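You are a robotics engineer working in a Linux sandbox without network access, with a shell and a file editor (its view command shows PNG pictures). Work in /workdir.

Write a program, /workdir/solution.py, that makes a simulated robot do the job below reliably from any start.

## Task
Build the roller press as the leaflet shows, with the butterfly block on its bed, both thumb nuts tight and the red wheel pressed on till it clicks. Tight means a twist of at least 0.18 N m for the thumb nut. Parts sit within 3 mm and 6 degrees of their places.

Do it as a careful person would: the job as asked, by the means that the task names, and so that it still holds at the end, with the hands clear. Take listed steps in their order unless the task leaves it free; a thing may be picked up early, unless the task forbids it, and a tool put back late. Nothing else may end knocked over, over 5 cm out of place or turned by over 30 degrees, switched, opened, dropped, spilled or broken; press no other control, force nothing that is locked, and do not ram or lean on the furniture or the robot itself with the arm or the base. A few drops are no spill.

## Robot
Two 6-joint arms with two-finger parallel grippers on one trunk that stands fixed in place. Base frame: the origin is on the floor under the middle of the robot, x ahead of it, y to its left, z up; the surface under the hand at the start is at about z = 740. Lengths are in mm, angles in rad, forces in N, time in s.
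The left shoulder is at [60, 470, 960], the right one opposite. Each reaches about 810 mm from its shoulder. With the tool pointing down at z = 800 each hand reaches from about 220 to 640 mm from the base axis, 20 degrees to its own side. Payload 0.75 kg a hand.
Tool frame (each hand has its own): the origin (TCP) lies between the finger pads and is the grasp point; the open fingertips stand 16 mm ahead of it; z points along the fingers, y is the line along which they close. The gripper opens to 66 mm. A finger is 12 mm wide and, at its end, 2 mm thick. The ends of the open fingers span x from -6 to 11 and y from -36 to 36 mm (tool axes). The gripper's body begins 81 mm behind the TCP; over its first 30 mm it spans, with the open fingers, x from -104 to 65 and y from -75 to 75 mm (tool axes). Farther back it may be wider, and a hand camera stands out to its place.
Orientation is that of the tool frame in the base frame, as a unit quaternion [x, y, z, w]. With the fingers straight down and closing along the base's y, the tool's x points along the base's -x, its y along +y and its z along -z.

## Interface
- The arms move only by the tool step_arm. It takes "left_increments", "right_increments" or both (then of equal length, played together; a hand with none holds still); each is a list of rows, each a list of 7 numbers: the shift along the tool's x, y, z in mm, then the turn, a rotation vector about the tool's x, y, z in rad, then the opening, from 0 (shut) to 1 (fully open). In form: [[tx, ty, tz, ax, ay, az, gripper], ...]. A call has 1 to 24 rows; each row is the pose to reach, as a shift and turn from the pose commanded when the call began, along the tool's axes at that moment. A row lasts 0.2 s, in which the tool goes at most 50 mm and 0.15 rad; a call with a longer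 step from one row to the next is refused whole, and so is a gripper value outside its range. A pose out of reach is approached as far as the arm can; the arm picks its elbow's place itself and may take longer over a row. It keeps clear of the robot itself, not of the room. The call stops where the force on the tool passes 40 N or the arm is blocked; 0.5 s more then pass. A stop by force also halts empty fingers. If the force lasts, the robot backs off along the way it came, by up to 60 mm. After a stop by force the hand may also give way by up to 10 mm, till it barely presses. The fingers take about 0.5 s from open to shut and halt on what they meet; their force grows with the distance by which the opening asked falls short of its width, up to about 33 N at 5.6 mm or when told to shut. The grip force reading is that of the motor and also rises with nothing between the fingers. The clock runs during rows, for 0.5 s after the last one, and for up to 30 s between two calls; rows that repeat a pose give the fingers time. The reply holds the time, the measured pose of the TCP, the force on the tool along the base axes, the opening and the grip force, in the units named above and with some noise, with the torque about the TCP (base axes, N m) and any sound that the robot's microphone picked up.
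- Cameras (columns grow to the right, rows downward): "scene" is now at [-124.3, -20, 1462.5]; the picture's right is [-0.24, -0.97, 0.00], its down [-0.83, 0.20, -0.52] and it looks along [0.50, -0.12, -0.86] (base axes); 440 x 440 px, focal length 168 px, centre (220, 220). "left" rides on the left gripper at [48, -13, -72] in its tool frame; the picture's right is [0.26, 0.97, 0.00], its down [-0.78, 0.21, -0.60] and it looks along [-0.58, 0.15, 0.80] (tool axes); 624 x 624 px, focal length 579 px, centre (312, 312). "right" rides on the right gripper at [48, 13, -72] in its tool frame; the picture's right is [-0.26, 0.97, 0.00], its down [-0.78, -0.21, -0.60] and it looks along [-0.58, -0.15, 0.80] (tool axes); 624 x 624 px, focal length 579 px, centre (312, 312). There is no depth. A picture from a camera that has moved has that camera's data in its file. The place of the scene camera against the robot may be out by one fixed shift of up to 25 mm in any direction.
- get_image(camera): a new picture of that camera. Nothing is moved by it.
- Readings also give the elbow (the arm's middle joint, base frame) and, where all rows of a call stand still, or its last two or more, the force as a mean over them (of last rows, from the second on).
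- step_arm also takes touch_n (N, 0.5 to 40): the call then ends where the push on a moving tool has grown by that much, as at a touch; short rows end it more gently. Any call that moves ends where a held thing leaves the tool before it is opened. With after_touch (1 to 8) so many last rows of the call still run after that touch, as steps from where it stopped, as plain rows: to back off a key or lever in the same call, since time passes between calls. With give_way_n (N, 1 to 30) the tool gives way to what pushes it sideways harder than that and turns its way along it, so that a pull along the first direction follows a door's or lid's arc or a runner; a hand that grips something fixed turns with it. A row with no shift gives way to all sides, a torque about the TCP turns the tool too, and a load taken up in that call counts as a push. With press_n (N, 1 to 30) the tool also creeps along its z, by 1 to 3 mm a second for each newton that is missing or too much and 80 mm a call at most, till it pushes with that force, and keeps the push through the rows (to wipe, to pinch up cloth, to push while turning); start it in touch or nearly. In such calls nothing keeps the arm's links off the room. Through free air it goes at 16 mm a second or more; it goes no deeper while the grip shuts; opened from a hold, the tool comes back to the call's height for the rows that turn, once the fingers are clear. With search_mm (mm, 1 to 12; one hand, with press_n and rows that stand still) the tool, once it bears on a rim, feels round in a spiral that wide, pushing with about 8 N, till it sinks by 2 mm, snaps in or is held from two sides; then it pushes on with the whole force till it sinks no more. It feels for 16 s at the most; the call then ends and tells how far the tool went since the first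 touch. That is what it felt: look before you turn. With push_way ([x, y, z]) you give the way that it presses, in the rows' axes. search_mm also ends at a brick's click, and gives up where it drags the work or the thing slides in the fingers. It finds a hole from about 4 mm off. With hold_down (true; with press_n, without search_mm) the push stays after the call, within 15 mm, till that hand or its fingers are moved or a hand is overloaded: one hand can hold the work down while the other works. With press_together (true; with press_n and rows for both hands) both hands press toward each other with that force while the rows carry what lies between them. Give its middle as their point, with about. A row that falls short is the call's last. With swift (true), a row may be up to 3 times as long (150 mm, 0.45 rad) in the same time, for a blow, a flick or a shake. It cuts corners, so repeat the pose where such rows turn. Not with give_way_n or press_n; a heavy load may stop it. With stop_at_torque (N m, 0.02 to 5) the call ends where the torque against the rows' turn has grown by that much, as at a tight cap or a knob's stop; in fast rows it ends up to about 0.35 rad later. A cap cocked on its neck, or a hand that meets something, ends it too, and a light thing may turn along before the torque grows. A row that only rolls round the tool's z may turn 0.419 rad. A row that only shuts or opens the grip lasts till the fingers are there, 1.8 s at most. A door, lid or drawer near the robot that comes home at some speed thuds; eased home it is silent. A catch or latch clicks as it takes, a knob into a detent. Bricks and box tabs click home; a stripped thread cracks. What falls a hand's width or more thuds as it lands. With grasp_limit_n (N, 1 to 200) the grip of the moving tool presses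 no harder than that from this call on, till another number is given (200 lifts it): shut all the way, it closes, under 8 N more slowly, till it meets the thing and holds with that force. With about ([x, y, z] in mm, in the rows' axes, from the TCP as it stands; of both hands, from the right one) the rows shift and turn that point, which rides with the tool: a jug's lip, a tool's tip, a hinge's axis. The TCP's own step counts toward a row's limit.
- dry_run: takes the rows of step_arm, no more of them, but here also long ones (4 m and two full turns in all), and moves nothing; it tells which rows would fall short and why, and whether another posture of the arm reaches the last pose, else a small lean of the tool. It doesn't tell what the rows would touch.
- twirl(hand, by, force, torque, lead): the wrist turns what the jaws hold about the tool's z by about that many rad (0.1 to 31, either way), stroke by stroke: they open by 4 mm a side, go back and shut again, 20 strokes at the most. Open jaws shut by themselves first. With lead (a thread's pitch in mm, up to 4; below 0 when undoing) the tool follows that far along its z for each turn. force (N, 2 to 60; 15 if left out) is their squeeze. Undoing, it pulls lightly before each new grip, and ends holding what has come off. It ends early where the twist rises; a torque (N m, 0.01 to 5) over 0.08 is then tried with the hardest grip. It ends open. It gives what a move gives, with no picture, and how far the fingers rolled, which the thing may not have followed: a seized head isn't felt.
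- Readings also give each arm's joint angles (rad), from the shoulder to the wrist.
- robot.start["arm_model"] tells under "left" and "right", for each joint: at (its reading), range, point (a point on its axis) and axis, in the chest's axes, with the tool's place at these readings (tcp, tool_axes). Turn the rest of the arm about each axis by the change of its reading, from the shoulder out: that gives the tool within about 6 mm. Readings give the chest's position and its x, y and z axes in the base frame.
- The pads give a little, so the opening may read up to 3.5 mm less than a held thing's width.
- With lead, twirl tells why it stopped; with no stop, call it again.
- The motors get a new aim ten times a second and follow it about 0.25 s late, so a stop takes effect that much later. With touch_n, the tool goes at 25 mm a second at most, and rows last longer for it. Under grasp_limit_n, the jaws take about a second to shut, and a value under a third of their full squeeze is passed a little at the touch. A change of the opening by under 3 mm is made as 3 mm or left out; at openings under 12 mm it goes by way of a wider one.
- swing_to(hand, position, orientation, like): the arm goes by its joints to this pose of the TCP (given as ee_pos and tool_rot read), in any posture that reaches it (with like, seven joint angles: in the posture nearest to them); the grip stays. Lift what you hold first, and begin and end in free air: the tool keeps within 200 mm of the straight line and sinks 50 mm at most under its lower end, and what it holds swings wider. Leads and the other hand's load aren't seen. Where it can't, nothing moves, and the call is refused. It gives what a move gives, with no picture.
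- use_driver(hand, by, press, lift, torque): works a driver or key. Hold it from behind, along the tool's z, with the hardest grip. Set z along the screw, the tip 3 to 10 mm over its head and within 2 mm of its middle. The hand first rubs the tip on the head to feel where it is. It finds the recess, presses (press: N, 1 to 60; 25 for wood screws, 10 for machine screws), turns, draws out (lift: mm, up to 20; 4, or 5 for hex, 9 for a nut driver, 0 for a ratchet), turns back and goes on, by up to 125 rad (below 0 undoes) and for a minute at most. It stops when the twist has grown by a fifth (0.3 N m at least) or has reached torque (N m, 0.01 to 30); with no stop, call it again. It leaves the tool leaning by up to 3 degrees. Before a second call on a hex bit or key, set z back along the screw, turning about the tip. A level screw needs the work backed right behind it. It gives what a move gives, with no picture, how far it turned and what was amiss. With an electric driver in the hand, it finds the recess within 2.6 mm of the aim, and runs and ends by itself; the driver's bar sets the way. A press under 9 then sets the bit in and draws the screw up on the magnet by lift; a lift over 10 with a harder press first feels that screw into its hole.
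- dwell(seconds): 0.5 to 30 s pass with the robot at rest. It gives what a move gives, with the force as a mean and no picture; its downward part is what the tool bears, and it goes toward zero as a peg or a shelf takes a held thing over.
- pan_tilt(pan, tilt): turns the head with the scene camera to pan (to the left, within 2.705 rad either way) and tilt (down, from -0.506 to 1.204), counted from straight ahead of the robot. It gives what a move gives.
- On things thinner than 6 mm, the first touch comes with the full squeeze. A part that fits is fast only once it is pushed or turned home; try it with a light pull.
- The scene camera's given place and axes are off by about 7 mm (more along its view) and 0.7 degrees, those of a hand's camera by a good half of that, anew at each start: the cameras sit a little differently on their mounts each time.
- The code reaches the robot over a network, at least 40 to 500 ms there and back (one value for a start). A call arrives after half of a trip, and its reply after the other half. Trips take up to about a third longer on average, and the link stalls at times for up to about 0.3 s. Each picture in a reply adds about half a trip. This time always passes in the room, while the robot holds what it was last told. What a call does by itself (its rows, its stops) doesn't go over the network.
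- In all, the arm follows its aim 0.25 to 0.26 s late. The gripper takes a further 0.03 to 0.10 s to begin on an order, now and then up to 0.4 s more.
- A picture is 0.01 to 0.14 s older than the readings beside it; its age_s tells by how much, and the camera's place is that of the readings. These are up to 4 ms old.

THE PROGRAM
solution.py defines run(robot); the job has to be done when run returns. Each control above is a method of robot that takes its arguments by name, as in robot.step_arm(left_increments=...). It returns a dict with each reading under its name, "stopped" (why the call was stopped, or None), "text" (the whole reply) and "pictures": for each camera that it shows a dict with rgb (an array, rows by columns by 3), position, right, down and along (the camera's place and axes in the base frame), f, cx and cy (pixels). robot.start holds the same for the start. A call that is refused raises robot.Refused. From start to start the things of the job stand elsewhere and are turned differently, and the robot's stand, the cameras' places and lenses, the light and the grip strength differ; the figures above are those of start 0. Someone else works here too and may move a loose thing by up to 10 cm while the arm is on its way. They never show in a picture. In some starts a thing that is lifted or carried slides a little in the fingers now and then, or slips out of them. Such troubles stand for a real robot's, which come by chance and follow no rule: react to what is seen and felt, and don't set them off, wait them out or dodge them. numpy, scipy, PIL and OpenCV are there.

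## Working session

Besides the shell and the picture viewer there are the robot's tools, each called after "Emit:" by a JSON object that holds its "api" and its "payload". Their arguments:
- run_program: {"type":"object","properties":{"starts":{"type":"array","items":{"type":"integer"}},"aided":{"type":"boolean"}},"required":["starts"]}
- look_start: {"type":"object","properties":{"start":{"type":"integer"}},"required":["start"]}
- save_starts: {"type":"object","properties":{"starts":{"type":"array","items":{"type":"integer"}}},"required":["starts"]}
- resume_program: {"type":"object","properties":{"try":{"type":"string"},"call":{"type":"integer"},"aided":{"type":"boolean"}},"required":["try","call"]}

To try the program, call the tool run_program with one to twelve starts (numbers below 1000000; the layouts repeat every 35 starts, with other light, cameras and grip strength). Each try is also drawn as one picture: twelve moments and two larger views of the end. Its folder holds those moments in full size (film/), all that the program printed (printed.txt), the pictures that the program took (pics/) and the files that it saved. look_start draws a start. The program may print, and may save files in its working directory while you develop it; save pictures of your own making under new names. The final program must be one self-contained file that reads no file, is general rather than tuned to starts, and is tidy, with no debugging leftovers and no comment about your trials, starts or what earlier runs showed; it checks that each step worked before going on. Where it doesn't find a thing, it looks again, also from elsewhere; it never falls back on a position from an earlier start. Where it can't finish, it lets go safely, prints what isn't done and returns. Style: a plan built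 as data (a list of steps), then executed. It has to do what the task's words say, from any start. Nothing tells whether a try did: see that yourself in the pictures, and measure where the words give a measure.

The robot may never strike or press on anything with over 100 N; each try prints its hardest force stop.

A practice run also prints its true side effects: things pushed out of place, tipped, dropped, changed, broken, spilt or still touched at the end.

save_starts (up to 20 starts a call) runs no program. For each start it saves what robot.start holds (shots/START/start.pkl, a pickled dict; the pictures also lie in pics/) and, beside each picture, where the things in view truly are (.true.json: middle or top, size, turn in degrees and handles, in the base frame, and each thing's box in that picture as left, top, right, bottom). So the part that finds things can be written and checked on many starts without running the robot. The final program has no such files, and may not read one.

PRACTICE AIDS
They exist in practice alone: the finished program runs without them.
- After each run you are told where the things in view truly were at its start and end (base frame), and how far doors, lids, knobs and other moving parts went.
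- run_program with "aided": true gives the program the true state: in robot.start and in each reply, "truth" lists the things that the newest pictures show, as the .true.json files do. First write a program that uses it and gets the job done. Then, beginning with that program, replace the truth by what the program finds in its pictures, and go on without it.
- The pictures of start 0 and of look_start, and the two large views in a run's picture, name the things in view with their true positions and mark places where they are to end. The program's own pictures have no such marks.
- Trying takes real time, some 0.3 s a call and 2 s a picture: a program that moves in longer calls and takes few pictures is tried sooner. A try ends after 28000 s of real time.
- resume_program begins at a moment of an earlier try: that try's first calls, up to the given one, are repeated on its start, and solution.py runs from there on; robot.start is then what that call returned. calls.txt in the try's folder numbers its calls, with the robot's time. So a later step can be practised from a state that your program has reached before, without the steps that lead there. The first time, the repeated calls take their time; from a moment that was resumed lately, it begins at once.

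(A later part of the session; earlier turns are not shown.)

```bash
cd /workdir; wc -l dev/*.py
```

```text
   216 dev/arm.py
    58 dev/belief.py
    99 dev/body.py
    14 dev/build.py
    38 dev/dv.py
    20 dev/fakeworld.py
    16 dev/feas.py
    61 dev/flow.py
    93 dev/geo.py
   142 dev/hands.py
   280 dev/job.py
    22 dev/kin.py
    90 dev/layout.py
    12 dev/main.py
     9 dev/mk.py
     7 dev/off.py
   175 dev/parts.py
    30 dev/parts0.py
     8 dev/plan_view.py
   233 dev/reach.py
   144 dev/scout.py
    13 dev/sh.py
   118 dev/shape.py
    14 dev/sheet.py
   239 dev/sight.py
    24 dev/sum.py
    38 dev/tdet.py
    14 dev/truth.py
   128 dev/vis0.py
   304 dev/world.py
    65 dev/x_dev.py
    15 dev/x_joint.py
    25 dev/x_noise.py
    21 dev/x_rep.py
    46 dev/x_spy.py
    43 dev/x_survey.py
    18 dev/x_try.py
  2892 total
```

```bash
cd /workdir/dev; cat geo.py belief.py arm.py
```

```text
import functools
import itertools

import cv2
import numpy as np
from scipy.ndimage import uniform_filter
from scipy.spatial import ConvexHull
from scipy.spatial.transform import Rotation


def rot(axis, degrees):
    return Rotation.from_euler(axis, degrees, degrees=True).as_matrix()


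def pose(p=(0, 0, 0), R=np.eye(3)):
    T = np.eye(4)
    T[:3, :3], T[:3, 3] = R, p
    return T


def inv(T):
    return np.linalg.inv(T)


def apply(T, points):
    return np.asarray(points, float) @ T[:3, :3].T + T[:3, 3]


def twist(v):
    return pose(v[:3], Rotation.from_rotvec(v[3:]).as_matrix())


def untwist(T):
    return np.r_[T[:3, 3], Rotation.from_matrix(T[:3, :3]).as_rotvec()]


def adjoint(T):
    """Carries a small twist from the frame T into the frame that T is given in."""
    A = np.zeros((6, 6))
    A[:3, :3] = A[3:, 3:] = T[:3, :3]
    A[:3, 3:] = np.cross(T[:3, 3], T[:3, :3].T).T
    return A


def hinge(axis, angle, at=(0, 0, 0)):
    """Poses turned about a coordinate axis; the angle may be an array."""
    T = np.zeros(np.shape(angle) + (4, 4)) + pose(at)
    i, j = (axis + 1) % 3, (axis + 2) % 3
    T[..., i, i] = T[..., j, j] = np.cos(angle)
    T[..., j, i] = np.sin(angle)
    T[..., i, j] = -np.sin(angle)
    return T


def shifted(T, by):
    return pose(by) @ T


def between(A, B, share):
    step = untwist(inv(A) @ B)
    return A @ twist(step * share)


def unit(v):
    return np.asarray(v, float) / np.linalg.norm(v, axis=-1, keepdims=True)


def box(x0, x1, y0, y1, z0, z1):
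    return np.array([(x, y, z) for x in (x0, x1) for y in (y0, y1) for z in (z0, z1)], float)


def prism(outline, axis, lo, hi):
    return np.vstack([np.insert(np.array(outline, float), axis, v, axis=1) for v in (lo, hi)])


def circle(r, a=0, b=0, n=24):
    t = np.arange(n) * 2 * np.pi / n
    return np.c_[a + r * np.cos(t), b + r * np.sin(t)]


def rounded(a, b, r):
    t = np.radians(np.arange(0, 91, 15))
    corner = np.c_[a - r + r * np.cos(t), b - r + r * np.sin(t)]
    return np.vstack([corner * s for s in ((1, 1), (-1, 1), (-1, -1), (1, -1))])


def mirrored(pieces, axis):
    flip = np.where(np.arange(3) == axis, -1, 1)
    return list(pieces) + [p * flip for p in pieces]


def yaw_of(T):
    return np.degrees(np.arctan2(T[1, 0], T[0, 0]))
from geo import *


class Belief:
    """The joint covariance of everything that the pictures help to measure (a Kalman filter)."""

    def __init__(self):
        self.cov = np.zeros((0, 0))
        self.unknowns = []

    def add(self, value, sigma):
        unknown = Unknown(value, slice(len(self.cov), len(self.cov) + len(sigma)))
        self.cov = np.pad(self.cov, (0, len(sigma)))
        self.unknowns.append(unknown)
        self.loosen(unknown, sigma)
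        return unknown

    def loosen(self, unknown, sigma, keep=1.0):
        """Adds doubt; of the doubt so far, and its ties to the rest, the share keep remains."""
        self.cov[unknown.at] *= keep
        self.cov[:, unknown.at] *= keep
        sigma = np.asarray(sigma, float)
        self.cov[unknown.at, unknown.at] += np.diag(sigma ** 2) if sigma.ndim == 1 else sigma

    def rebase(self, unknown, J):
        """The unknown's error becomes J times the errors so far."""
        self.cov[unknown.at] = J @ self.cov
        self.cov[:, unknown.at] = self.cov @ J.T

    def measure(self, J, pull, information, floor, only=None):
        """Takes in a fit of J's quantities, never trusted beyond floor, for all unknowns or only one."""
        PJ = self.cov @ J.T
        gain = PJ @ inv(np.eye(len(J)) + information @ (J @ PJ + floor))
        free = np.zeros(len(self.cov), bool)
        free[slice(None) if only is None else only.at] = True
        self.cov -= gain @ information @ PJ.T * (free | free[:, None])
        self.cov = (self.cov + self.cov.T) / 2
        step = gain @ pull * free
        for unknown in self.unknowns:
            unknown.correct(step[unknown.at])

    def impose(self, J, error, sigma):
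        """Takes in that J's quantities are off by error, give or take sigma."""
        self.measure(J, error / sigma ** 2, np.diag(sigma ** -2), 0)


class Unknown:
    """A pose or a list of numbers, with its rows in the covariance."""

    def __init__(self, value, at):
        self.value, self.at = value, at

    def correct(self, step):
        self.value = self.value @ twist(step) if self.value.ndim == 2 else self.value + step


def spread(mm, degrees):
    return np.r_[np.broadcast_to(mm, 3), np.radians(np.broadcast_to(degrees, 3))]
from belief import *

LINKS = ((2, (0, 0, 0)), (1, (0, 0, 0)), (1, (59.54, 0, 300)), (2, (0, 0, 300)), (1, (0, 0, 0)), (2, (0, 0, 199.8)))
LOWEST = np.array([-2.95, -1.75, 0.1, -2.95, 0.2, -2.95])
HIGHEST = np.array([2.95, 1.2, 3.0, 2.95, 2.15, 2.95])
STIFFNESS = np.array([60, 150, 150, 70, 35, 8])
NIMBLE = np.array([0.15, 0, 0.05, 1, 1, 0])
OPEN = 66.0
DOWN = np.diag([-1.0, 1.0, -1.0])


def chain(q):
    """The frames of the six joints, seen from the shoulder; the last is the tool's."""
    frames = [np.eye(4)]
    for (axis, at), angle in zip(LINKS, np.moveaxis(q, -1, 0)):
        frames.append(frames[-1] @ hinge(axis, angle, at))
    return frames[1:]


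def unchain(T):
    """The joints for tool poses seen from the shoulder; nan where they are out of reach."""
    (side, _, upper), lower, hand = LINKS[2][1], LINKS[3][1][2], LINKS[5][1][2]
    x, y, z = np.moveaxis(T[..., :3, 3] - hand * T[..., :3, 2], -1, 0)
    span, crank = np.hypot(side, upper), np.arctan2(side, upper)
    cosine = (x * x + y * y + z * z - span ** 2 - lower ** 2) / (2 * span * lower)
    bend = np.arccos(np.where(abs(cosine) < 0.995, cosine, np.nan))
    waist = np.arctan2(y, x)
    rise = np.arctan2(np.hypot(x, y), z) - np.arctan2(lower * np.sin(bend), span + lower * np.cos(bend))
    M = hinge(1, -rise - bend) @ hinge(2, -waist) @ T
    return np.stack([waist, rise - crank, bend + crank, np.arctan2(M[..., 1, 2], M[..., 0, 2]),
                     np.arccos(np.clip(M[..., 2, 2], -1, 1)), np.arctan2(M[..., 2, 1], -M[..., 2, 0])], axis=-1)


def weight_torque(q):
    """About how hard the arm's weight turns each joint, in N m."""
    f = np.stack(chain(q), axis=-3)
    at, axes = f[..., :3, 3], f[..., np.arange(6), :3, [axis for axis, _ in LINKS]]
    axes = np.moveaxis(axes, 0, -2)
    elbow, wrist, hand = at[..., 2:3, :], at[..., 3:4, :], at[..., 5:, :] - 120 * f[..., 5:, :3, 2]
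    joint = np.arange(6)[:, None]
    lever = 0.8 * (elbow / 2 - at) * (joint < 2) + 0.8 * ((elbow + wrist) / 2 - at) * (joint < 3) + 0.9 * (hand - at)
    return 0.00981 * (lever[..., 0] * axes[..., 1] - lever[..., 1] * axes[..., 0])


def frame_of(picture):
    axes = np.c_[picture["right"], picture["down"], picture["along"]]
    return pose(picture["position"], Rotation.from_matrix(axes).as_matrix())


class Arm:
    """One arm: its readings, what the pictures have taught about it, and its motors' aim."""

    def __init__(self, name, belief, start):
        self.name, self.belief = name, belief
        self.signs = np.where(np.array([1, 0, 0, 1, 0, 1]) & (name == "left"), -1, 1)
        self.shoulder = pose(np.round(np.add(start["chest position"], start["arm_model"][name]["point"][1])))
        self.mount = belief.add(self.shoulder, spread(2, 0.3))
        self.offsets = belief.add(np.zeros(6), np.radians([1.6] * 6))
        self.sag = belief.add(np.zeros(6), [0, 0.001, 0.002, 0.004, 0.004, 0])
        self.slack = belief.add(np.eye(4), self.SLACK)
        self.q = None
        self.read(start)
        lens = inv(self.shoulder @ chain(self.q)[-1]) @ frame_of(start["pictures"][name])
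        self.lens = belief.add(lens, spread(4, 0.45))
        self.aim, self.way = self.q.copy(), np.zeros(6)
        self.trim, self.trim_cov = np.zeros((6, 2)), np.tile(np.diag([0.004, 0.002]) ** 2, (6, 1, 1))
        self.opening = OPEN

    SLACK = spread(0.35, 0.08)

    def read(self, reply):
        """Joint angles from all that a reply tells: the places are finer than the angles."""
        q = np.delete(reply[self.name + "_joint angles"], 2) * self.signs
        f = [self.shoulder @ frame for frame in chain(q)]
        J = self._screws(f)
        rows = [np.eye(6) / 0.0006]
        errors = [np.zeros(6)]
        for key, link, moving in (("_ee_pos", 5, 6), ("_elbow", 2, 2)):
            rows.append((adjoint(pose(-f[link][:3, 3])) @ J)[:3] * (np.arange(6) < moving) / 0.12)
            errors.append((reply[self.name + key] - f[link][:3, 3]) / 0.12)
        q = q + np.linalg.lstsq(np.vstack(rows), np.hstack(errors), rcond=None)[0]
        if self.q is not None:
            keep = np.exp(-0.05 - np.linalg.norm(q - self.q) / 0.6)
            self.belief.loosen(self.slack, self.SLACK * np.sqrt(1 - keep ** 2), keep)
            self.slack.value = twist(untwist(self.slack.value) * keep)
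        self.q = q
        self.width = reply[self.name + "_gripper_width"]
        self.force = np.array(reply[self.name + "_ft_force"])

    @staticmethod
    def _screws(frames):
        return np.array([adjoint(frame)[:, 3 + axis] for frame, (axis, _) in zip(frames, LINKS)]).T

    def frames(self, q):
        """Where the joints truly are at these readings."""
        true = q + self.offsets.value + self.sag.value * weight_torque(q)
        return [self.mount.value @ frame for frame in chain(true)]

    def tool(self, q=None):
        return self.frames(self.q if q is None else q)[-1] @ self.slack.value

    def camera(self, q=None):
        return self.tool(q) @ self.lens.value

    def joints(self, T, rough=False):
        """The readings at which the tool truly has these poses; nan where it cannot."""
        q = unchain(inv(self.mount.value) @ T @ inv(self.slack.value)) - self.offsets.value
        if not rough:
            q = q - self.sag.value * weight_torque(q - self.sag.value * weight_torque(q))
        return np.where(((q > LOWEST) & (q < HIGHEST)).all(-1, keepdims=True), q, np.nan)

    def pose(self):
        return self.tool()

    def doubt(self, q=None):
        """How the tool moves with each unknown."""
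        q = self.q if q is None else q
        J = np.zeros((6, len(self.belief.cov)))
        J[:, self.mount.at] = adjoint(self.mount.value)
        J[:, self.offsets.at] = self._screws(self.frames(q))
        J[:, self.sag.at] = J[:, self.offsets.at] * weight_torque(q)
        J[:, self.slack.at] = adjoint(self.tool(q))
        return J

    def camera_doubt(self, q):
        J = self.doubt(q)
        J[:, self.lens.at] = adjoint(self.camera(q))
        return J

    def lead(self, q, way):
        """How far the aim must lie beyond the readings for each joint to creep this way."""
        load = weight_torque(q)[1]
        droop = np.array([0, 1 + 2.4 * load, 8, 0, 1.5, 0])
        friction = np.array([3, 4.5 + 1.2 * abs(load), 7, 3, 5, 3])
        return (way * friction - droop) / 1000 + self.trim[:, 0] + way * self.trim[:, 1]

    def lag(self):
        """How far the joints are held back by something else than their friction."""
        slack = self.aim - self.q
        return slack - slack.clip(*np.sort([self.lead(self.q, way * np.ones(6)) for way in (-1, 1)], axis=0))

    def aims(self, path, load=0):
        """The aims that bring the readings along a path of joint angles, despite friction and a load."""
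        last, aim, way, aims = self.q, self.aim, self.way, []
        for q in path:
            moves = abs(q - last) > 0.0002
            way = np.where(moves, np.sign(q - last), way)
            aim = np.where(moves, q + self.lead(q, way) + load, aim)
            last = np.where(moves, q, last)
            aims.append(aim)
        return aims, way

    def learn(self, before, goal):
        """Trims the leads by how the last move through free air came out."""
        asked, stuck = abs(goal - before) > 0.0002, abs(self.q - before) < 0.0002
        miss = self.aim - self.q - self.lead(self.q, self.way) + 0.0005 * self.way * stuck
        far = min(np.linalg.norm(goal - before) / 0.4, 1)
        self.trim_cov += np.diag(np.array([0.0003, 0.0003]) ** 2 + far * np.array([0.002, 0.001]) ** 2)
        noise = np.where(np.arange(6) < 3, 0.0002, 0.002) + 0.001 * np.minimum(abs(goal - before) / 0.05, 1)
        for j in np.flatnonzero(asked & (abs(miss) < 0.03)):
            tie = self.trim_cov[j] @ (1, self.way[j])
            gain = tie / (tie @ (1, self.way[j]) + noise[j] ** 2)
            self.trim[j] += gain * miss[j]
            self.trim_cov[j] -= np.outer(gain, tie)

    def levers(self, q, point):
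        """How a point of the tool moves with each joint."""
        return (adjoint(pose(-apply(self.tool(q), point))) @ self._screws(self.frames(q)))[:3]

    def pressing(self, q, point, force):
        """The aim with which a point of the tool, held back at these readings, presses with a force."""
        give = force @ self.levers(q, point) / 1000 / STIFFNESS
        return q + give + self.lead(q, np.clip(give / 0.004, -1, 1))

    def swerve(self, q, point, by, way):
        """The turns of the light joints that shift a point of the tool across a way."""
        across = np.eye(3) - np.outer(way, way)
        return NIMBLE * np.linalg.lstsq(across @ self.levers(q, point) * NIMBLE, across @ by, rcond=1e-6)[0]

    def rows(self, aims, opening):
        start = inv(chain(self.aim)[-1])
        return [[*map(float, untwist(start @ chain(aim)[-1])), opening / OPEN] for aim in aims]


class Head:
    """The scene camera, which is left as it stands."""

    name, q = "scene", None

    def __init__(self, belief, start):
        self.belief = belief
        self.lens = belief.add(frame_of(start["pictures"]["scene"]), spread(15, 0.8))

    def camera(self, q=None):
        return self.lens.value

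    def camera_doubt(self, q):
        J = np.zeros((6, len(self.belief.cov)))
        J[:, self.lens.at] = adjoint(self.lens.value)
        return J


def paced(path, speed):
    """Cuts a path of joint angles into rows that set off and arrive softly; speed is in mm a row."""
    path = np.array(path)
    fine = np.vstack([np.linspace(a, b, 12, endpoint=False) for a, b in zip(path, path[1:])] + [path[-1:]])
    T = chain(fine)[-1]
    shift = np.linalg.norm(np.diff(T[:, :3, 3], axis=0), axis=1)
    turn = Rotation.from_matrix(T[:-1, :3, :3].transpose(0, 2, 1) @ T[1:, :3, :3]).magnitude()
    run = np.r_[0, np.cumsum(np.maximum(shift, turn * 290) + 1e-9)]
    steps, room = [], run[-1]
    while room > 0:
        steps.append(min(speed, 1.5 + 0.9 * (run[-1] - room), 8 + room / 2))
        room -= steps[-1]
    at = np.cumsum(steps[::-1]) * run[-1] / sum(steps)
    return np.array([np.interp(at, run, column) for column in fine.T]).T
```

```bash
cd /workdir/dev; cat body.py
```

```text
from arm import *


class Trouble(Exception):
    """Something did not go as planned; the step may be tried again."""


class Body:
    """Moves the arms and keeps their readings up to date."""

    def __init__(self, robot):
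        self.robot, self.belief = robot, Belief()
        self.arms = [Arm(name, self.belief, robot.start) for name in ("left", "right")]
        self.left, self.right = self.arms
        self.reply, self.clicks = robot.start, 0

    def other(self, arm):
        return self.right if arm is self.left else self.left

    def note(self, reply):
        self.reply = reply
        self.clicks += "click" in reply["text"]
        for arm in self.arms:
            arm.read(reply)
        return reply

    def send(self, aims):
        """Sends rows of aims for one arm or both."""
        for first in range(0, max(map(len, aims.values())), 24):
            batch = {arm: rows[first:first + 24] for arm, rows in aims.items()}
            rows = {arm.name + "_increments": arm.rows(batch[arm], arm.opening) for arm in batch}
            reply = self.note(self.robot.step_arm(**rows))
            stopped = reply["stopped"] or "out of reach" in reply["text"] and "the arm fell short of its pose"
            for arm in batch:
                arm.aim = batch[arm][-1]
            if stopped:
                for arm in batch:
                    self.regain(arm)
                raise Trouble(stopped)

    def regain(self, arm):
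        """Sets the aim anew, to where the arm is, after the robot has moved it by itself."""
        arm.way = np.zeros(6)
        arm.aim = arm.q + arm.lead(arm.q, arm.way)
        T = arm.shoulder @ chain(arm.aim)[-1]
        self.note(self.robot.swing_to(hand=arm.name, position=T[:3, 3].tolist(),
                                      orientation=Rotation.from_matrix(T[:3, :3]).as_quat().tolist(),
                                      like=np.insert(arm.aim * arm.signs, 2, 0).tolist()))

    def follow(self, arm, path, speed=30.0, free=True, load=0, press=None):
        """Moves along a path of joint angles, to press at its end if a point and a force are given.

        A move through free air teaches about the friction."""
        if np.isnan(path).any():
            raise Trouble("a pose is out of reach")
        before = arm.q
        aims, arm.way = arm.aims(paced([arm.q, *path], speed), load)
        if press is not None:
            aims += [aims[-1], *paced([aims[-1], arm.pressing(path[-1], *press)], 12)]
        self.send({arm: aims})
        if free and press is None:
            arm.learn(before, path[-1])

    def line(self, arm, T, speed=12.0, **options):
        """Moves the tool straight to a pose."""
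        self.follow(arm, arm.joints(np.array([between(arm.tool(), T, k / 6) for k in range(1, 7)])), speed, **options)

    def advance(self, arm, point, target, way, force=0.0):
        """Takes a point of the tool to a target ahead; the heavy joints keep to the way, the light ones steer."""
        q = arm.joints(shifted(arm.tool(), way * ((target - apply(arm.tool(), point)) @ way)))
        if not np.isnan(q).any():
            q += arm.swerve(q, point, target - apply(arm.tool(q), point), way)
        self.follow(arm, [q], 4.0, press=(point, way * force) if force else None)

    def press(self, arm, point, force):
        self.send({arm: paced([arm.aim, arm.pressing(arm.q, point, force)], 12)})

    def relax(self, arm):
        """Puts the aim where it pulls the joints neither way, so that they do not creep."""
        self.press(arm, np.zeros(3), np.zeros(3))

    def jiggle(self, arm, point, way, force, reach=7.0):
        """Presses along a way and rubs to and fro across it, ever wider, so that a held thing finds its guide."""
        side = unit(np.cross(way, unit((arm.tool() - arm.shoulder)[:3, 3] * (1, 1, 0)) + (0, 0, 3)))
        beat = 2 * np.pi * np.arange(1, 23)
        rubs = reach * (np.outer(np.linspace(0.3, 1, 22) * np.sin(beat / 6), np.cross(side, way)) + np.outer(0.45 * np.sin(beat / 16), side))
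        middle = arm.pressing(arm.q, point, way * force)
        self.send({arm: [*(middle + arm.swerve(arm.q, point, rub, way) for rub in rubs), middle]})

    def grip(self, arm, opening):
        arm.opening = opening
        self.send({arm: [arm.aim]})

    def twirl(self, arm, by, lead, torque):
        """Screws on what a hand is round, and ends open; gives the robot's account of it."""
        text = self.note(self.robot.twirl(hand=arm.name, by=by, lead=lead, torque=torque))["text"]
        arm.opening = min(arm.width, OPEN)
        self.regain(arm)
        return text
```

```bash
cd /workdir/dev; cat job.py main.py hands.py
```

```text
from hands import *

PITCH = 1.25
TIGHT = 0.3


class Job(Hands):
    """Builds the press."""

    def __init__(self, robot):
        super().__init__(robot)
        self.steps, self.base, self.site, self.eyes = leaflet_steps(), None, None, []

    def site_base(self):
        """Brings the base to where both arms reach all over it."""
        for _ in range(3):
            self.recount()
            self.base = self.find(BASE)
            self.base.lay_flat()
            if self.site is None:
                self.site = choose_site(self.world, self.steps)
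            if not unlike(BASE.shape, self.site, self.base.pose(), 22, 12):
                break
            self.drag_base()
        self.base.credit = 2

    def drag_base(self):
        base, site, lane = self.base, self.site, self.world.middle()[1] + 16
        here = base.pose()
        turn = (yaw_of(site) - yaw_of(here) + 180) % 360 - 180
        marks = [(*here[:2, 3], 0), (here[0, 3], lane, 0), (site[0, 3] + 25, lane, turn), (*site[:2, 3], turn)]
        marks = np.array(marks if unlike(BASE.shape, site, here, 40, 25) else marks[::3])
        run = np.r_[0, np.cumsum(np.linalg.norm(np.diff(marks, axis=0) * (1, 1, 1.5), axis=1))]
        marks = np.array([np.interp(np.linspace(0, run[-1], int(run[-1] / 14) + 2), run, column) for column in marks.T]).T
        stops = np.array([pose((x, y, here[2, 3]), rot("z", yaw_of(here) + a)) for x, y, a in marks])
        berth = Berth(BASE, here, UP, 0, Room(obstacles(self.world, base)), 6)
        choices = []
        for arm in self.body.arms:
            q = arm.joints(stops[:, None] @ inv(here) @ berth.tools)
            goes = np.cumprod((strain(q) < 5) & (abs(np.diff(q, axis=0, prepend=q[:1])).max(2) < 0.6), axis=0)
            costs = berth.strains(arm) + [grasp.cost for grasp, _ in berth.options] + 20 * (1 - goes.mean(0))
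            costs += [berth.tightness(k) if cost < np.inf else 0 for k, cost in enumerate(costs)]
            choices.append((costs.min(), arm, costs.argmin(), goes[:, costs.argmin()].sum()))
        cost, arm, k, count = min(choices, key=lambda choice: choice[0])
        if cost == np.inf:
            raise Trouble("no way to grip the base")
        self.take(arm, base, berth, k)
        self.haul(arm, base, stops[1:count])
        self.release_base(arm)

    def release_base(self, arm):
        base = self.base
        self.release(arm, base.opening)
        base.unsettle((6, 6, 0), (0, 0, 6))
        base.lay_flat()
        for eye in (arm, self.body.other(arm)):
            self.face(eye, base.middle(), [(base.shape, base.pose())], slopes=(40, 50, 60), distances=(300, 360))
            self.watch(eye, base)

    def host(self, step):
        return self.base if step.host is None else step.host.thing

    def frame(self, step):
        """The base's pose as the part that guides a step has it."""
        return self.base.pose() if step.host is None else step.host.thing.pose() @ inv(step.host.place)

    def target(self, step, out=0.0):
        """The pose of a step's part, so many mm before its place."""
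        return self.frame(step) @ shifted(step.place, step.way * out)

    def inward(self, step):
        return -self.frame(step)[:3, :3] @ step.way

    def offset(self, step):
        """How far a step's part is from its place: along its way and across it in mm, and in degrees."""
        T, goal = step.thing.pose(), self.target(step)
        at = (inv(goal) @ T)[:3, 3]
        return at @ step.way, np.linalg.norm(np.cross(at, step.way)), turn_between(step.kind.shape, goal, T)

    def measure(self, step):
        """Looks at a step's part and its guide with the cameras that are turned on them; gives the part's fits."""
        return [self.watch(eye, *dict.fromkeys([self.base, self.host(step)]), step.thing) for eye in self.eyes]

    def remeasure(self, step):
        """Measures anew after a touch, which may have shifted things."""
        self.base.unsettle((0.4, 0.4, 0), (0, 0, 0.2))
        if step.host is not None:
            step.host.thing.unsettle(0.7, 0.5)
        step.thing.unsettle(0.7, 0.7)
        return self.measure(step)

    def bring(self, step, out, **options):
        thing = step.thing
        self.body.line(thing.carrier, self.target(step, out) @ inv(thing.place.value), 4, **options)

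    def fit(self, step):
        """Carries out a step of the leaflet, or goes on with it."""
        if step.thing in self.world.things and step.thing.carrier is self.base:
            self.regrip(step)
        else:
            self.fetch(step)
            self.insert(step)
        getattr(self, step.ending)(step)
        self.check(step)

    def fetch(self, step):
        """Brings a part to the start of its way in, by way of a spot on the table if one grip will not do."""
        self.recount()
        if step.thing not in self.world.things:
            step.thing = None
            self.find(step.kind)
        for _ in range(4):
            things = [step.thing] if step.thing else self.loose(step.kind)
            place = place_berth(step, self.frame(step), Room(obstacles(self.world, step.thing)))
            carry = next_carry(self.world, things, place)
            if carry is None:
                break
            step.thing = carry.thing
            self.carry(carry)
            if carry.place is place:
                return
            self.set_down(carry)
        raise Trouble(f"no way to grip the {step.kind.name}")

    def regrip(self, step):
        """Takes hold again of a part that is on its guide, but not home."""
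        thing = step.thing
        berth = Berth(step.kind, thing.pose(), -self.inward(step), 0, Room(obstacles(self.world, thing)), 7)
        carry = Carry(thing, berth, berth, self.body.arms)
        if carry.cost == np.inf:
            raise Trouble(f"no way to grip the {step.kind.name}")
        self.take(carry.arm, thing, berth, carry.taking)
        thing.turn(inv(berth.twin(carry.taking)))
        self.attend(step)

    def attend(self, step):
        """Turns both cameras on a part in the hand and its guide."""
        arm, poses = step.thing.carrier, [self.target(step, out) for out in (step.travel + 4, step.short)]
        seen = self.observe(arm, step.thing, self.host(step), poses)
        self.eyes = [self.body.other(arm)] * seen + [arm]
        step.thing.way_out = -self.inward(step)
        self.measure(step)

    def insert(self, step):
        """Lines a part up over its guide and feels it in."""
        self.attend(step)
        for _ in range(6):
            for out in (7, 5, 3.5):
                self.bring(step, step.travel + out)
                self.measure(step)
                along, across, turn = self.offset(step)
                if across < 2 and turn < 0.8 and along < step.travel + 9:
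                    break
            if self.enter(step):
                return
            self.body.relax(step.thing.carrier)
            self.bring(step, step.travel + HOVER, free=False)
            self.remeasure(step)
        raise Trouble(f"the {step.kind.name} does not go in")

    def enter(self, step):
        """Pushes a part lightly into its guide's mouth, and rubs it about there if it does not go in."""
        arm, foot, way = step.thing.carrier, step.thing.place.value[:3, 3], self.inward(step)
        mouth = self.target(step, step.travel - 0.5 if step.force else step.short)
        self.body.advance(arm, foot, mouth[:3, 3], way, step.force)
        for _ in range(2 if step.force else 0):
            if self.entered(step):
                return True
            self.body.jiggle(arm, foot, way, step.force)
        return self.entered(step)

    def entered(self, step):
        self.remeasure(step)
        along, across, _ = self.offset(step)
        depth = step.travel - along
        return depth > min(2.5, step.travel / 3) and across < 3.5 or step.ending != "seat" and depth > 0 and across < 0.8

    def seat(self, step):
        """Lowers a part along its guide till it sits, and lets go."""
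        thing, way = step.thing, self.inward(step)
        arm, foot = thing.carrier, thing.place.value[:3, 3]
        self.bring(step, step.short, free=False, press=None if step.short else (foot, 4 * way))
        for _ in range(2 if step.force else 0):
            if self.offset(step)[0] > step.short + 3:
                self.body.jiggle(arm, foot, way, 6, reach=4)
        self.let_go(step)
        thing.place.value = shifted(thing.place.value, -step.way * min(self.offset(step)[0], step.short + 3))

    def let_go(self, step):
        thing = step.thing
        thing.credit = 2
        self.release(thing.carrier, thing.opening, self.base)

    def screw(self, step):
        """Runs a nut down its rod and tightens it."""
        nut, arm = step.thing, step.thing.carrier
        self.body.relax(arm)
        nut.credit = 2
        nut.hand_to(self.base)
        for by in (6, 12, 12, 12, 12, 12):
            before = arm.tool()
            text = self.body.twirl(arm, by, PITCH, TIGHT)
            nut.place.value = shifted(nut.place.value, -step.way * min(by / (2 * np.pi) * PITCH, max(self.offset(step)[0], 0)))
            nut.unsettle(1, 1)
            self.remeasure(step)
            if "twist" in text and self.offset(step)[0] < 1.5:
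                break
        self.release(arm, arm.opening)

    def press_on(self, step):
        """Pushes the wheel on till it clicks, while the other hand holds the press down."""
        wheel, way = step.thing, self.inward(step)
        arm, hub = wheel.carrier, wheel.place.value[:3, 3]
        other, clicks = self.body.other(arm), self.body.clicks
        self.bear_on(other, apply(self.base.pose(), BRACE))
        self.body.press(other, TIP[:3, 3], -20 * np.array(UP))
        for force in range(8, 37, 4):
            self.body.press(arm, hub, force * way)
            if self.body.clicks > clicks:
                break
        self.body.relax(arm)
        self.let_up(other)
        self.attend(step)
        self.remeasure(step)
        self.let_go(step)

    def check(self, step):
        """Makes sure by sight that a part sits in its place."""
        thing = step.thing
        thing.unsettle(1, 1)
        fits = [fit for fit in self.remeasure(step) if fit and fit.share > 0.25]
        if fits and max(fit.quality for fit in fits) < 0.3:
            self.world.forget(thing)
            raise Trouble(f"the {step.kind.name} is not in its place")
        along, across, turn = self.offset(step)
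        if abs(along) > 2 + step.short / 4 or across > 2.4 or turn > 4:
            if step.ending == "seat" or across > 2.4:
                thing.hand_to(None)
            raise Trouble(f"the {step.kind.name} does not sit right")

    def recover(self):
        """Brings the hands into a state from which any step can begin."""
        for arm in self.body.arms:
            self.body.relax(arm)
            for thing in self.held(arm):
                if thing is self.base:
                    self.release_base(arm)
                elif arm.width < thing.width - 6:
                    self.world.forget(thing)
            if not self.held(arm) and arm.opening < OPEN:
                self.release(arm, min(arm.width + 7, OPEN))
        for arm in self.body.arms:
            self.draw_back(arm)

    def persist(self, action, tries=8):
        """Does something, if need be several times over. False if it does not come off."""
        for attempt in range(tries):
            try:
                if attempt:
                    self.recover()
                action()
                return True
            except (Trouble, self.robot.Refused) as trouble:
                print(f"Trying again: {trouble}")
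        return False

    def stand_clear(self):
        """Puts down whatever is in a hand, and takes the arms away."""
        for arm in self.body.arms:
            for thing in self.held(arm):
                carry = relay(self.world, thing, Hold(thing))[1]
                if carry is None:
                    raise Trouble(f"no spot for the {thing.kind.name}")
                self.carry(carry)
                self.set_down(carry)
        if not all([self.park(arm) for arm in self.body.arms]):
            raise Trouble("no clear path away from the press")


BRACE = (-20, 0, 118)
from job import *


def run(robot):
    job = Job(robot)
    plan = [("find the base", job.get_bearings), ("find the parts", job.survey), ("bring the base within reach", job.site_base)]
    plan += [(f"fit the {step.kind.name}", functools.partial(job.fit, step)) for step in job.steps]
    while plan and job.persist(plan[0][1]):
        plan.pop(0)
    job.persist(job.recover, 2)
    job.persist(job.stand_clear, 3)
    print("Not done: " + "; ".join(name for name, _ in plan) if plan else "The press is built.")
from scout import *


class Hands(Scout):
    """Takes things up and puts them down, by sight."""

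    def watch(self, eye, *things):
        """Takes a picture and measures the things in it; gives the fit of the last."""
        picture = self.look(eye)
        return [self.world.match(picture, thing) for thing in things][-1]

    def inspect(self, eye, thing):
        """Makes sure from close by that a loose thing lies as was thought."""
        before = thing.pose()
        fit = self.world.examine(self.look(eye), thing)
        if fit is None or fit.quality < 0.33:
            self.world.forget(thing)
            raise Trouble(f"the {thing.kind.name} is not where it was")
        if unlike(thing.shape, before, thing.pose(), 12, 15):
            raise Trouble(f"the {thing.kind.name} lies otherwise than it seemed")

    def take(self, arm, thing, berth, k):
        """Shuts a hand on a loose thing in the way of a berth's option."""
        grasp = berth.options[k][0]
        thing.turn(berth.twin(k))
        ready = lambda back: thing.pose() @ grasp.T @ pose((0, 0, -back))
        self.go(arm, arm.joints(ready(BACK_OFF)))
        if arm.opening < OPEN:
            self.body.grip(arm, OPEN)
        self.inspect(arm, thing)
        arm.opening = berth.opening(k)
        self.body.line(arm, ready(18), 6)
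        self.watch(arm, thing)
        self.body.line(arm, ready(0), 5)
        if np.linalg.norm((arm.tool() - ready(0))[:3, 3] @ ready(0)[:3, :3] * (1, 0.6, 0.6)) > 1.5:
            self.body.advance(arm, (0, 0, 0), ready(0)[:3, 3], ready(0)[:3, 2])
        self.body.relax(arm)
        self.body.grip(arm, 0)
        if not -5 < arm.width - grasp.width < 2.5:
            thing.unsettle(5, 10)
            raise Trouble(f"the {thing.kind.name} is not between the fingers")
        thing.hand_to(arm)
        thing.width, thing.opening, thing.way_out = arm.width, berth.opening(k), np.array(UP)
        self.belief.loosen(thing.place, grip_cov(inv(grasp.T), (0.7, 3, 0.7), (4, 1.5, 4)))
        J = np.zeros((6, len(self.belief.cov)))
        J[:, thing.place.at] = adjoint(thing.place.value)
        self.belief.impose(J, -untwist(thing.place.value @ grasp.T), spread((1e3, 0.5, 1e3), (1, 1e3, 1)))

    def check_grip(self, arm, thing, hold):
        """Makes sure that a thing is still between the fingers, and about as it was planned for."""
        if arm.width < thing.width - 6:
            raise Trouble(f"the {thing.kind.name} has slipped out")
        thing.slide(1, 1.5)
        self.watch(arm, thing)
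        if unlike(thing.shape, hold, thing.place.value, 7, 10):
            raise Trouble(f"the {thing.kind.name} has slid in the fingers")

    def release(self, arm, opening, carrier=None):
        """Lets go of what a hand holds, and draws the hand back."""
        self.body.relax(arm)
        for thing in self.held(arm):
            thing.hand_to(carrier)
        self.body.grip(arm, opening)
        self.body.line(arm, arm.tool() @ pose((0, 0, -BACK_OFF)), 8)
        self.body.grip(arm, OPEN)

    def carry(self, carry):
        """Takes a thing up, if it is not in the hand yet, and brings it to the start of its way into a berth."""
        arm, thing, place = carry.arm, carry.thing, carry.place
        loose = thing.carrier is None
        if loose:
            self.take(arm, thing, carry.pick, carry.taking)
        thing.turn(inv(place.twin(carry.putting)))
        hold = thing.place.value
        if loose:
            self.body.line(arm, shifted(arm.tool(), (0, 0, LIFT)), 6, free=False)
            self.draw_back(arm)
            self.check_grip(arm, thing, hold)
        self.go(arm, arm.joints(shifted(place.T, place.way * place.travel) @ inv(thing.place.value)))
        self.check_grip(arm, thing, hold)
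        thing.opening = place.opening(carry.putting)

    def set_down(self, carry):
        """Stands a held thing on the spot that it hangs over."""
        arm, thing = carry.arm, carry.thing
        self.body.line(arm, carry.place.T @ inv(thing.place.value), 4, press=(thing.place.value[:3, 3], np.array([0, 0, -3])))
        self.release(arm, thing.opening)
        thing.unsettle(2, 3)
        self.world.examine(self.look(arm), thing)

    def draw_back(self, arm):
        """Takes a hand, with what it holds, clear of the things that it is among."""
        for _ in range(4):
            held = self.held(arm)
            if self.room(arm).gap(movers(arm, arm.q, held), 2) >= 2:
                return
            self.body.line(arm, shifted(arm.tool(), 22 * (held[0].way_out if held else -arm.tool()[:3, 2])), 6, free=False)

    def haul(self, arm, base, stops):
        """Drags the base over the table through some poses."""
        hold = inv(base.place.value)
        for T in stops:
            for _ in range(3):
                self.body.follow(arm, [arm.joints(T @ hold)], 6, free=False, load=0.9 * arm.lag())
                if np.linalg.norm(untwist(inv(T @ hold) @ arm.tool()) / spread(14, 9)) < 1:
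                    break
            else:
                return

    def bear_on(self, arm, point):
        """Sets shut fingertips down on a point."""
        T = poke(arm, point, self.room(arm))
        if T is None:
            raise Trouble(f"the {arm.name} hand cannot press there")
        self.go(arm, arm.joints(shifted(T, (0, 0, 30))))
        self.body.grip(arm, 0)
        self.body.line(arm, shifted(T, (0, 0, 6)), 6)
        self.body.advance(arm, TIP[:3, 3], point, -np.array(UP), 4)

    def let_up(self, arm):
        self.body.relax(arm)
        self.body.line(arm, shifted(arm.tool(), (0, 0, 35)), 8, free=False)
        self.body.grip(arm, OPEN)

    def observe(self, arm, thing, host, poses):
        """Turns the other hand's camera on a held thing at the first of its poses to come, clear of them all."""
        also = [(SWEEP, T @ inv(thing.place.value)) for T in poses if thing.kind is NUT] + arm_solids(arm)
        also += [solid for T in poses for solid in hand_solids(T @ inv(thing.place.value), OPEN, arm.name)]
        focus = apply(poses[0], thing.shape.middle * (1, 1, 0))
        return self.face(self.body.other(arm), focus, [(thing.shape, poses[0]), (host.shape, host.pose())], also)


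def turn_between(shape, A, B):
    """The angle in degrees between two poses of a shape."""
    if shape.spin is not None:
        return np.degrees(np.arccos(min(A[:3, shape.spin] @ B[:3, shape.spin], 1)))
    return np.degrees(np.linalg.norm(untwist(inv(A) @ B)[3:]))


def unlike(shape, A, B, mm, degrees):
    """Whether two poses of a shape differ by more than so much."""
    return np.linalg.norm(apply(A, shape.middle) - apply(B, shape.middle)) > mm or turn_between(shape, A, B) > degrees
```

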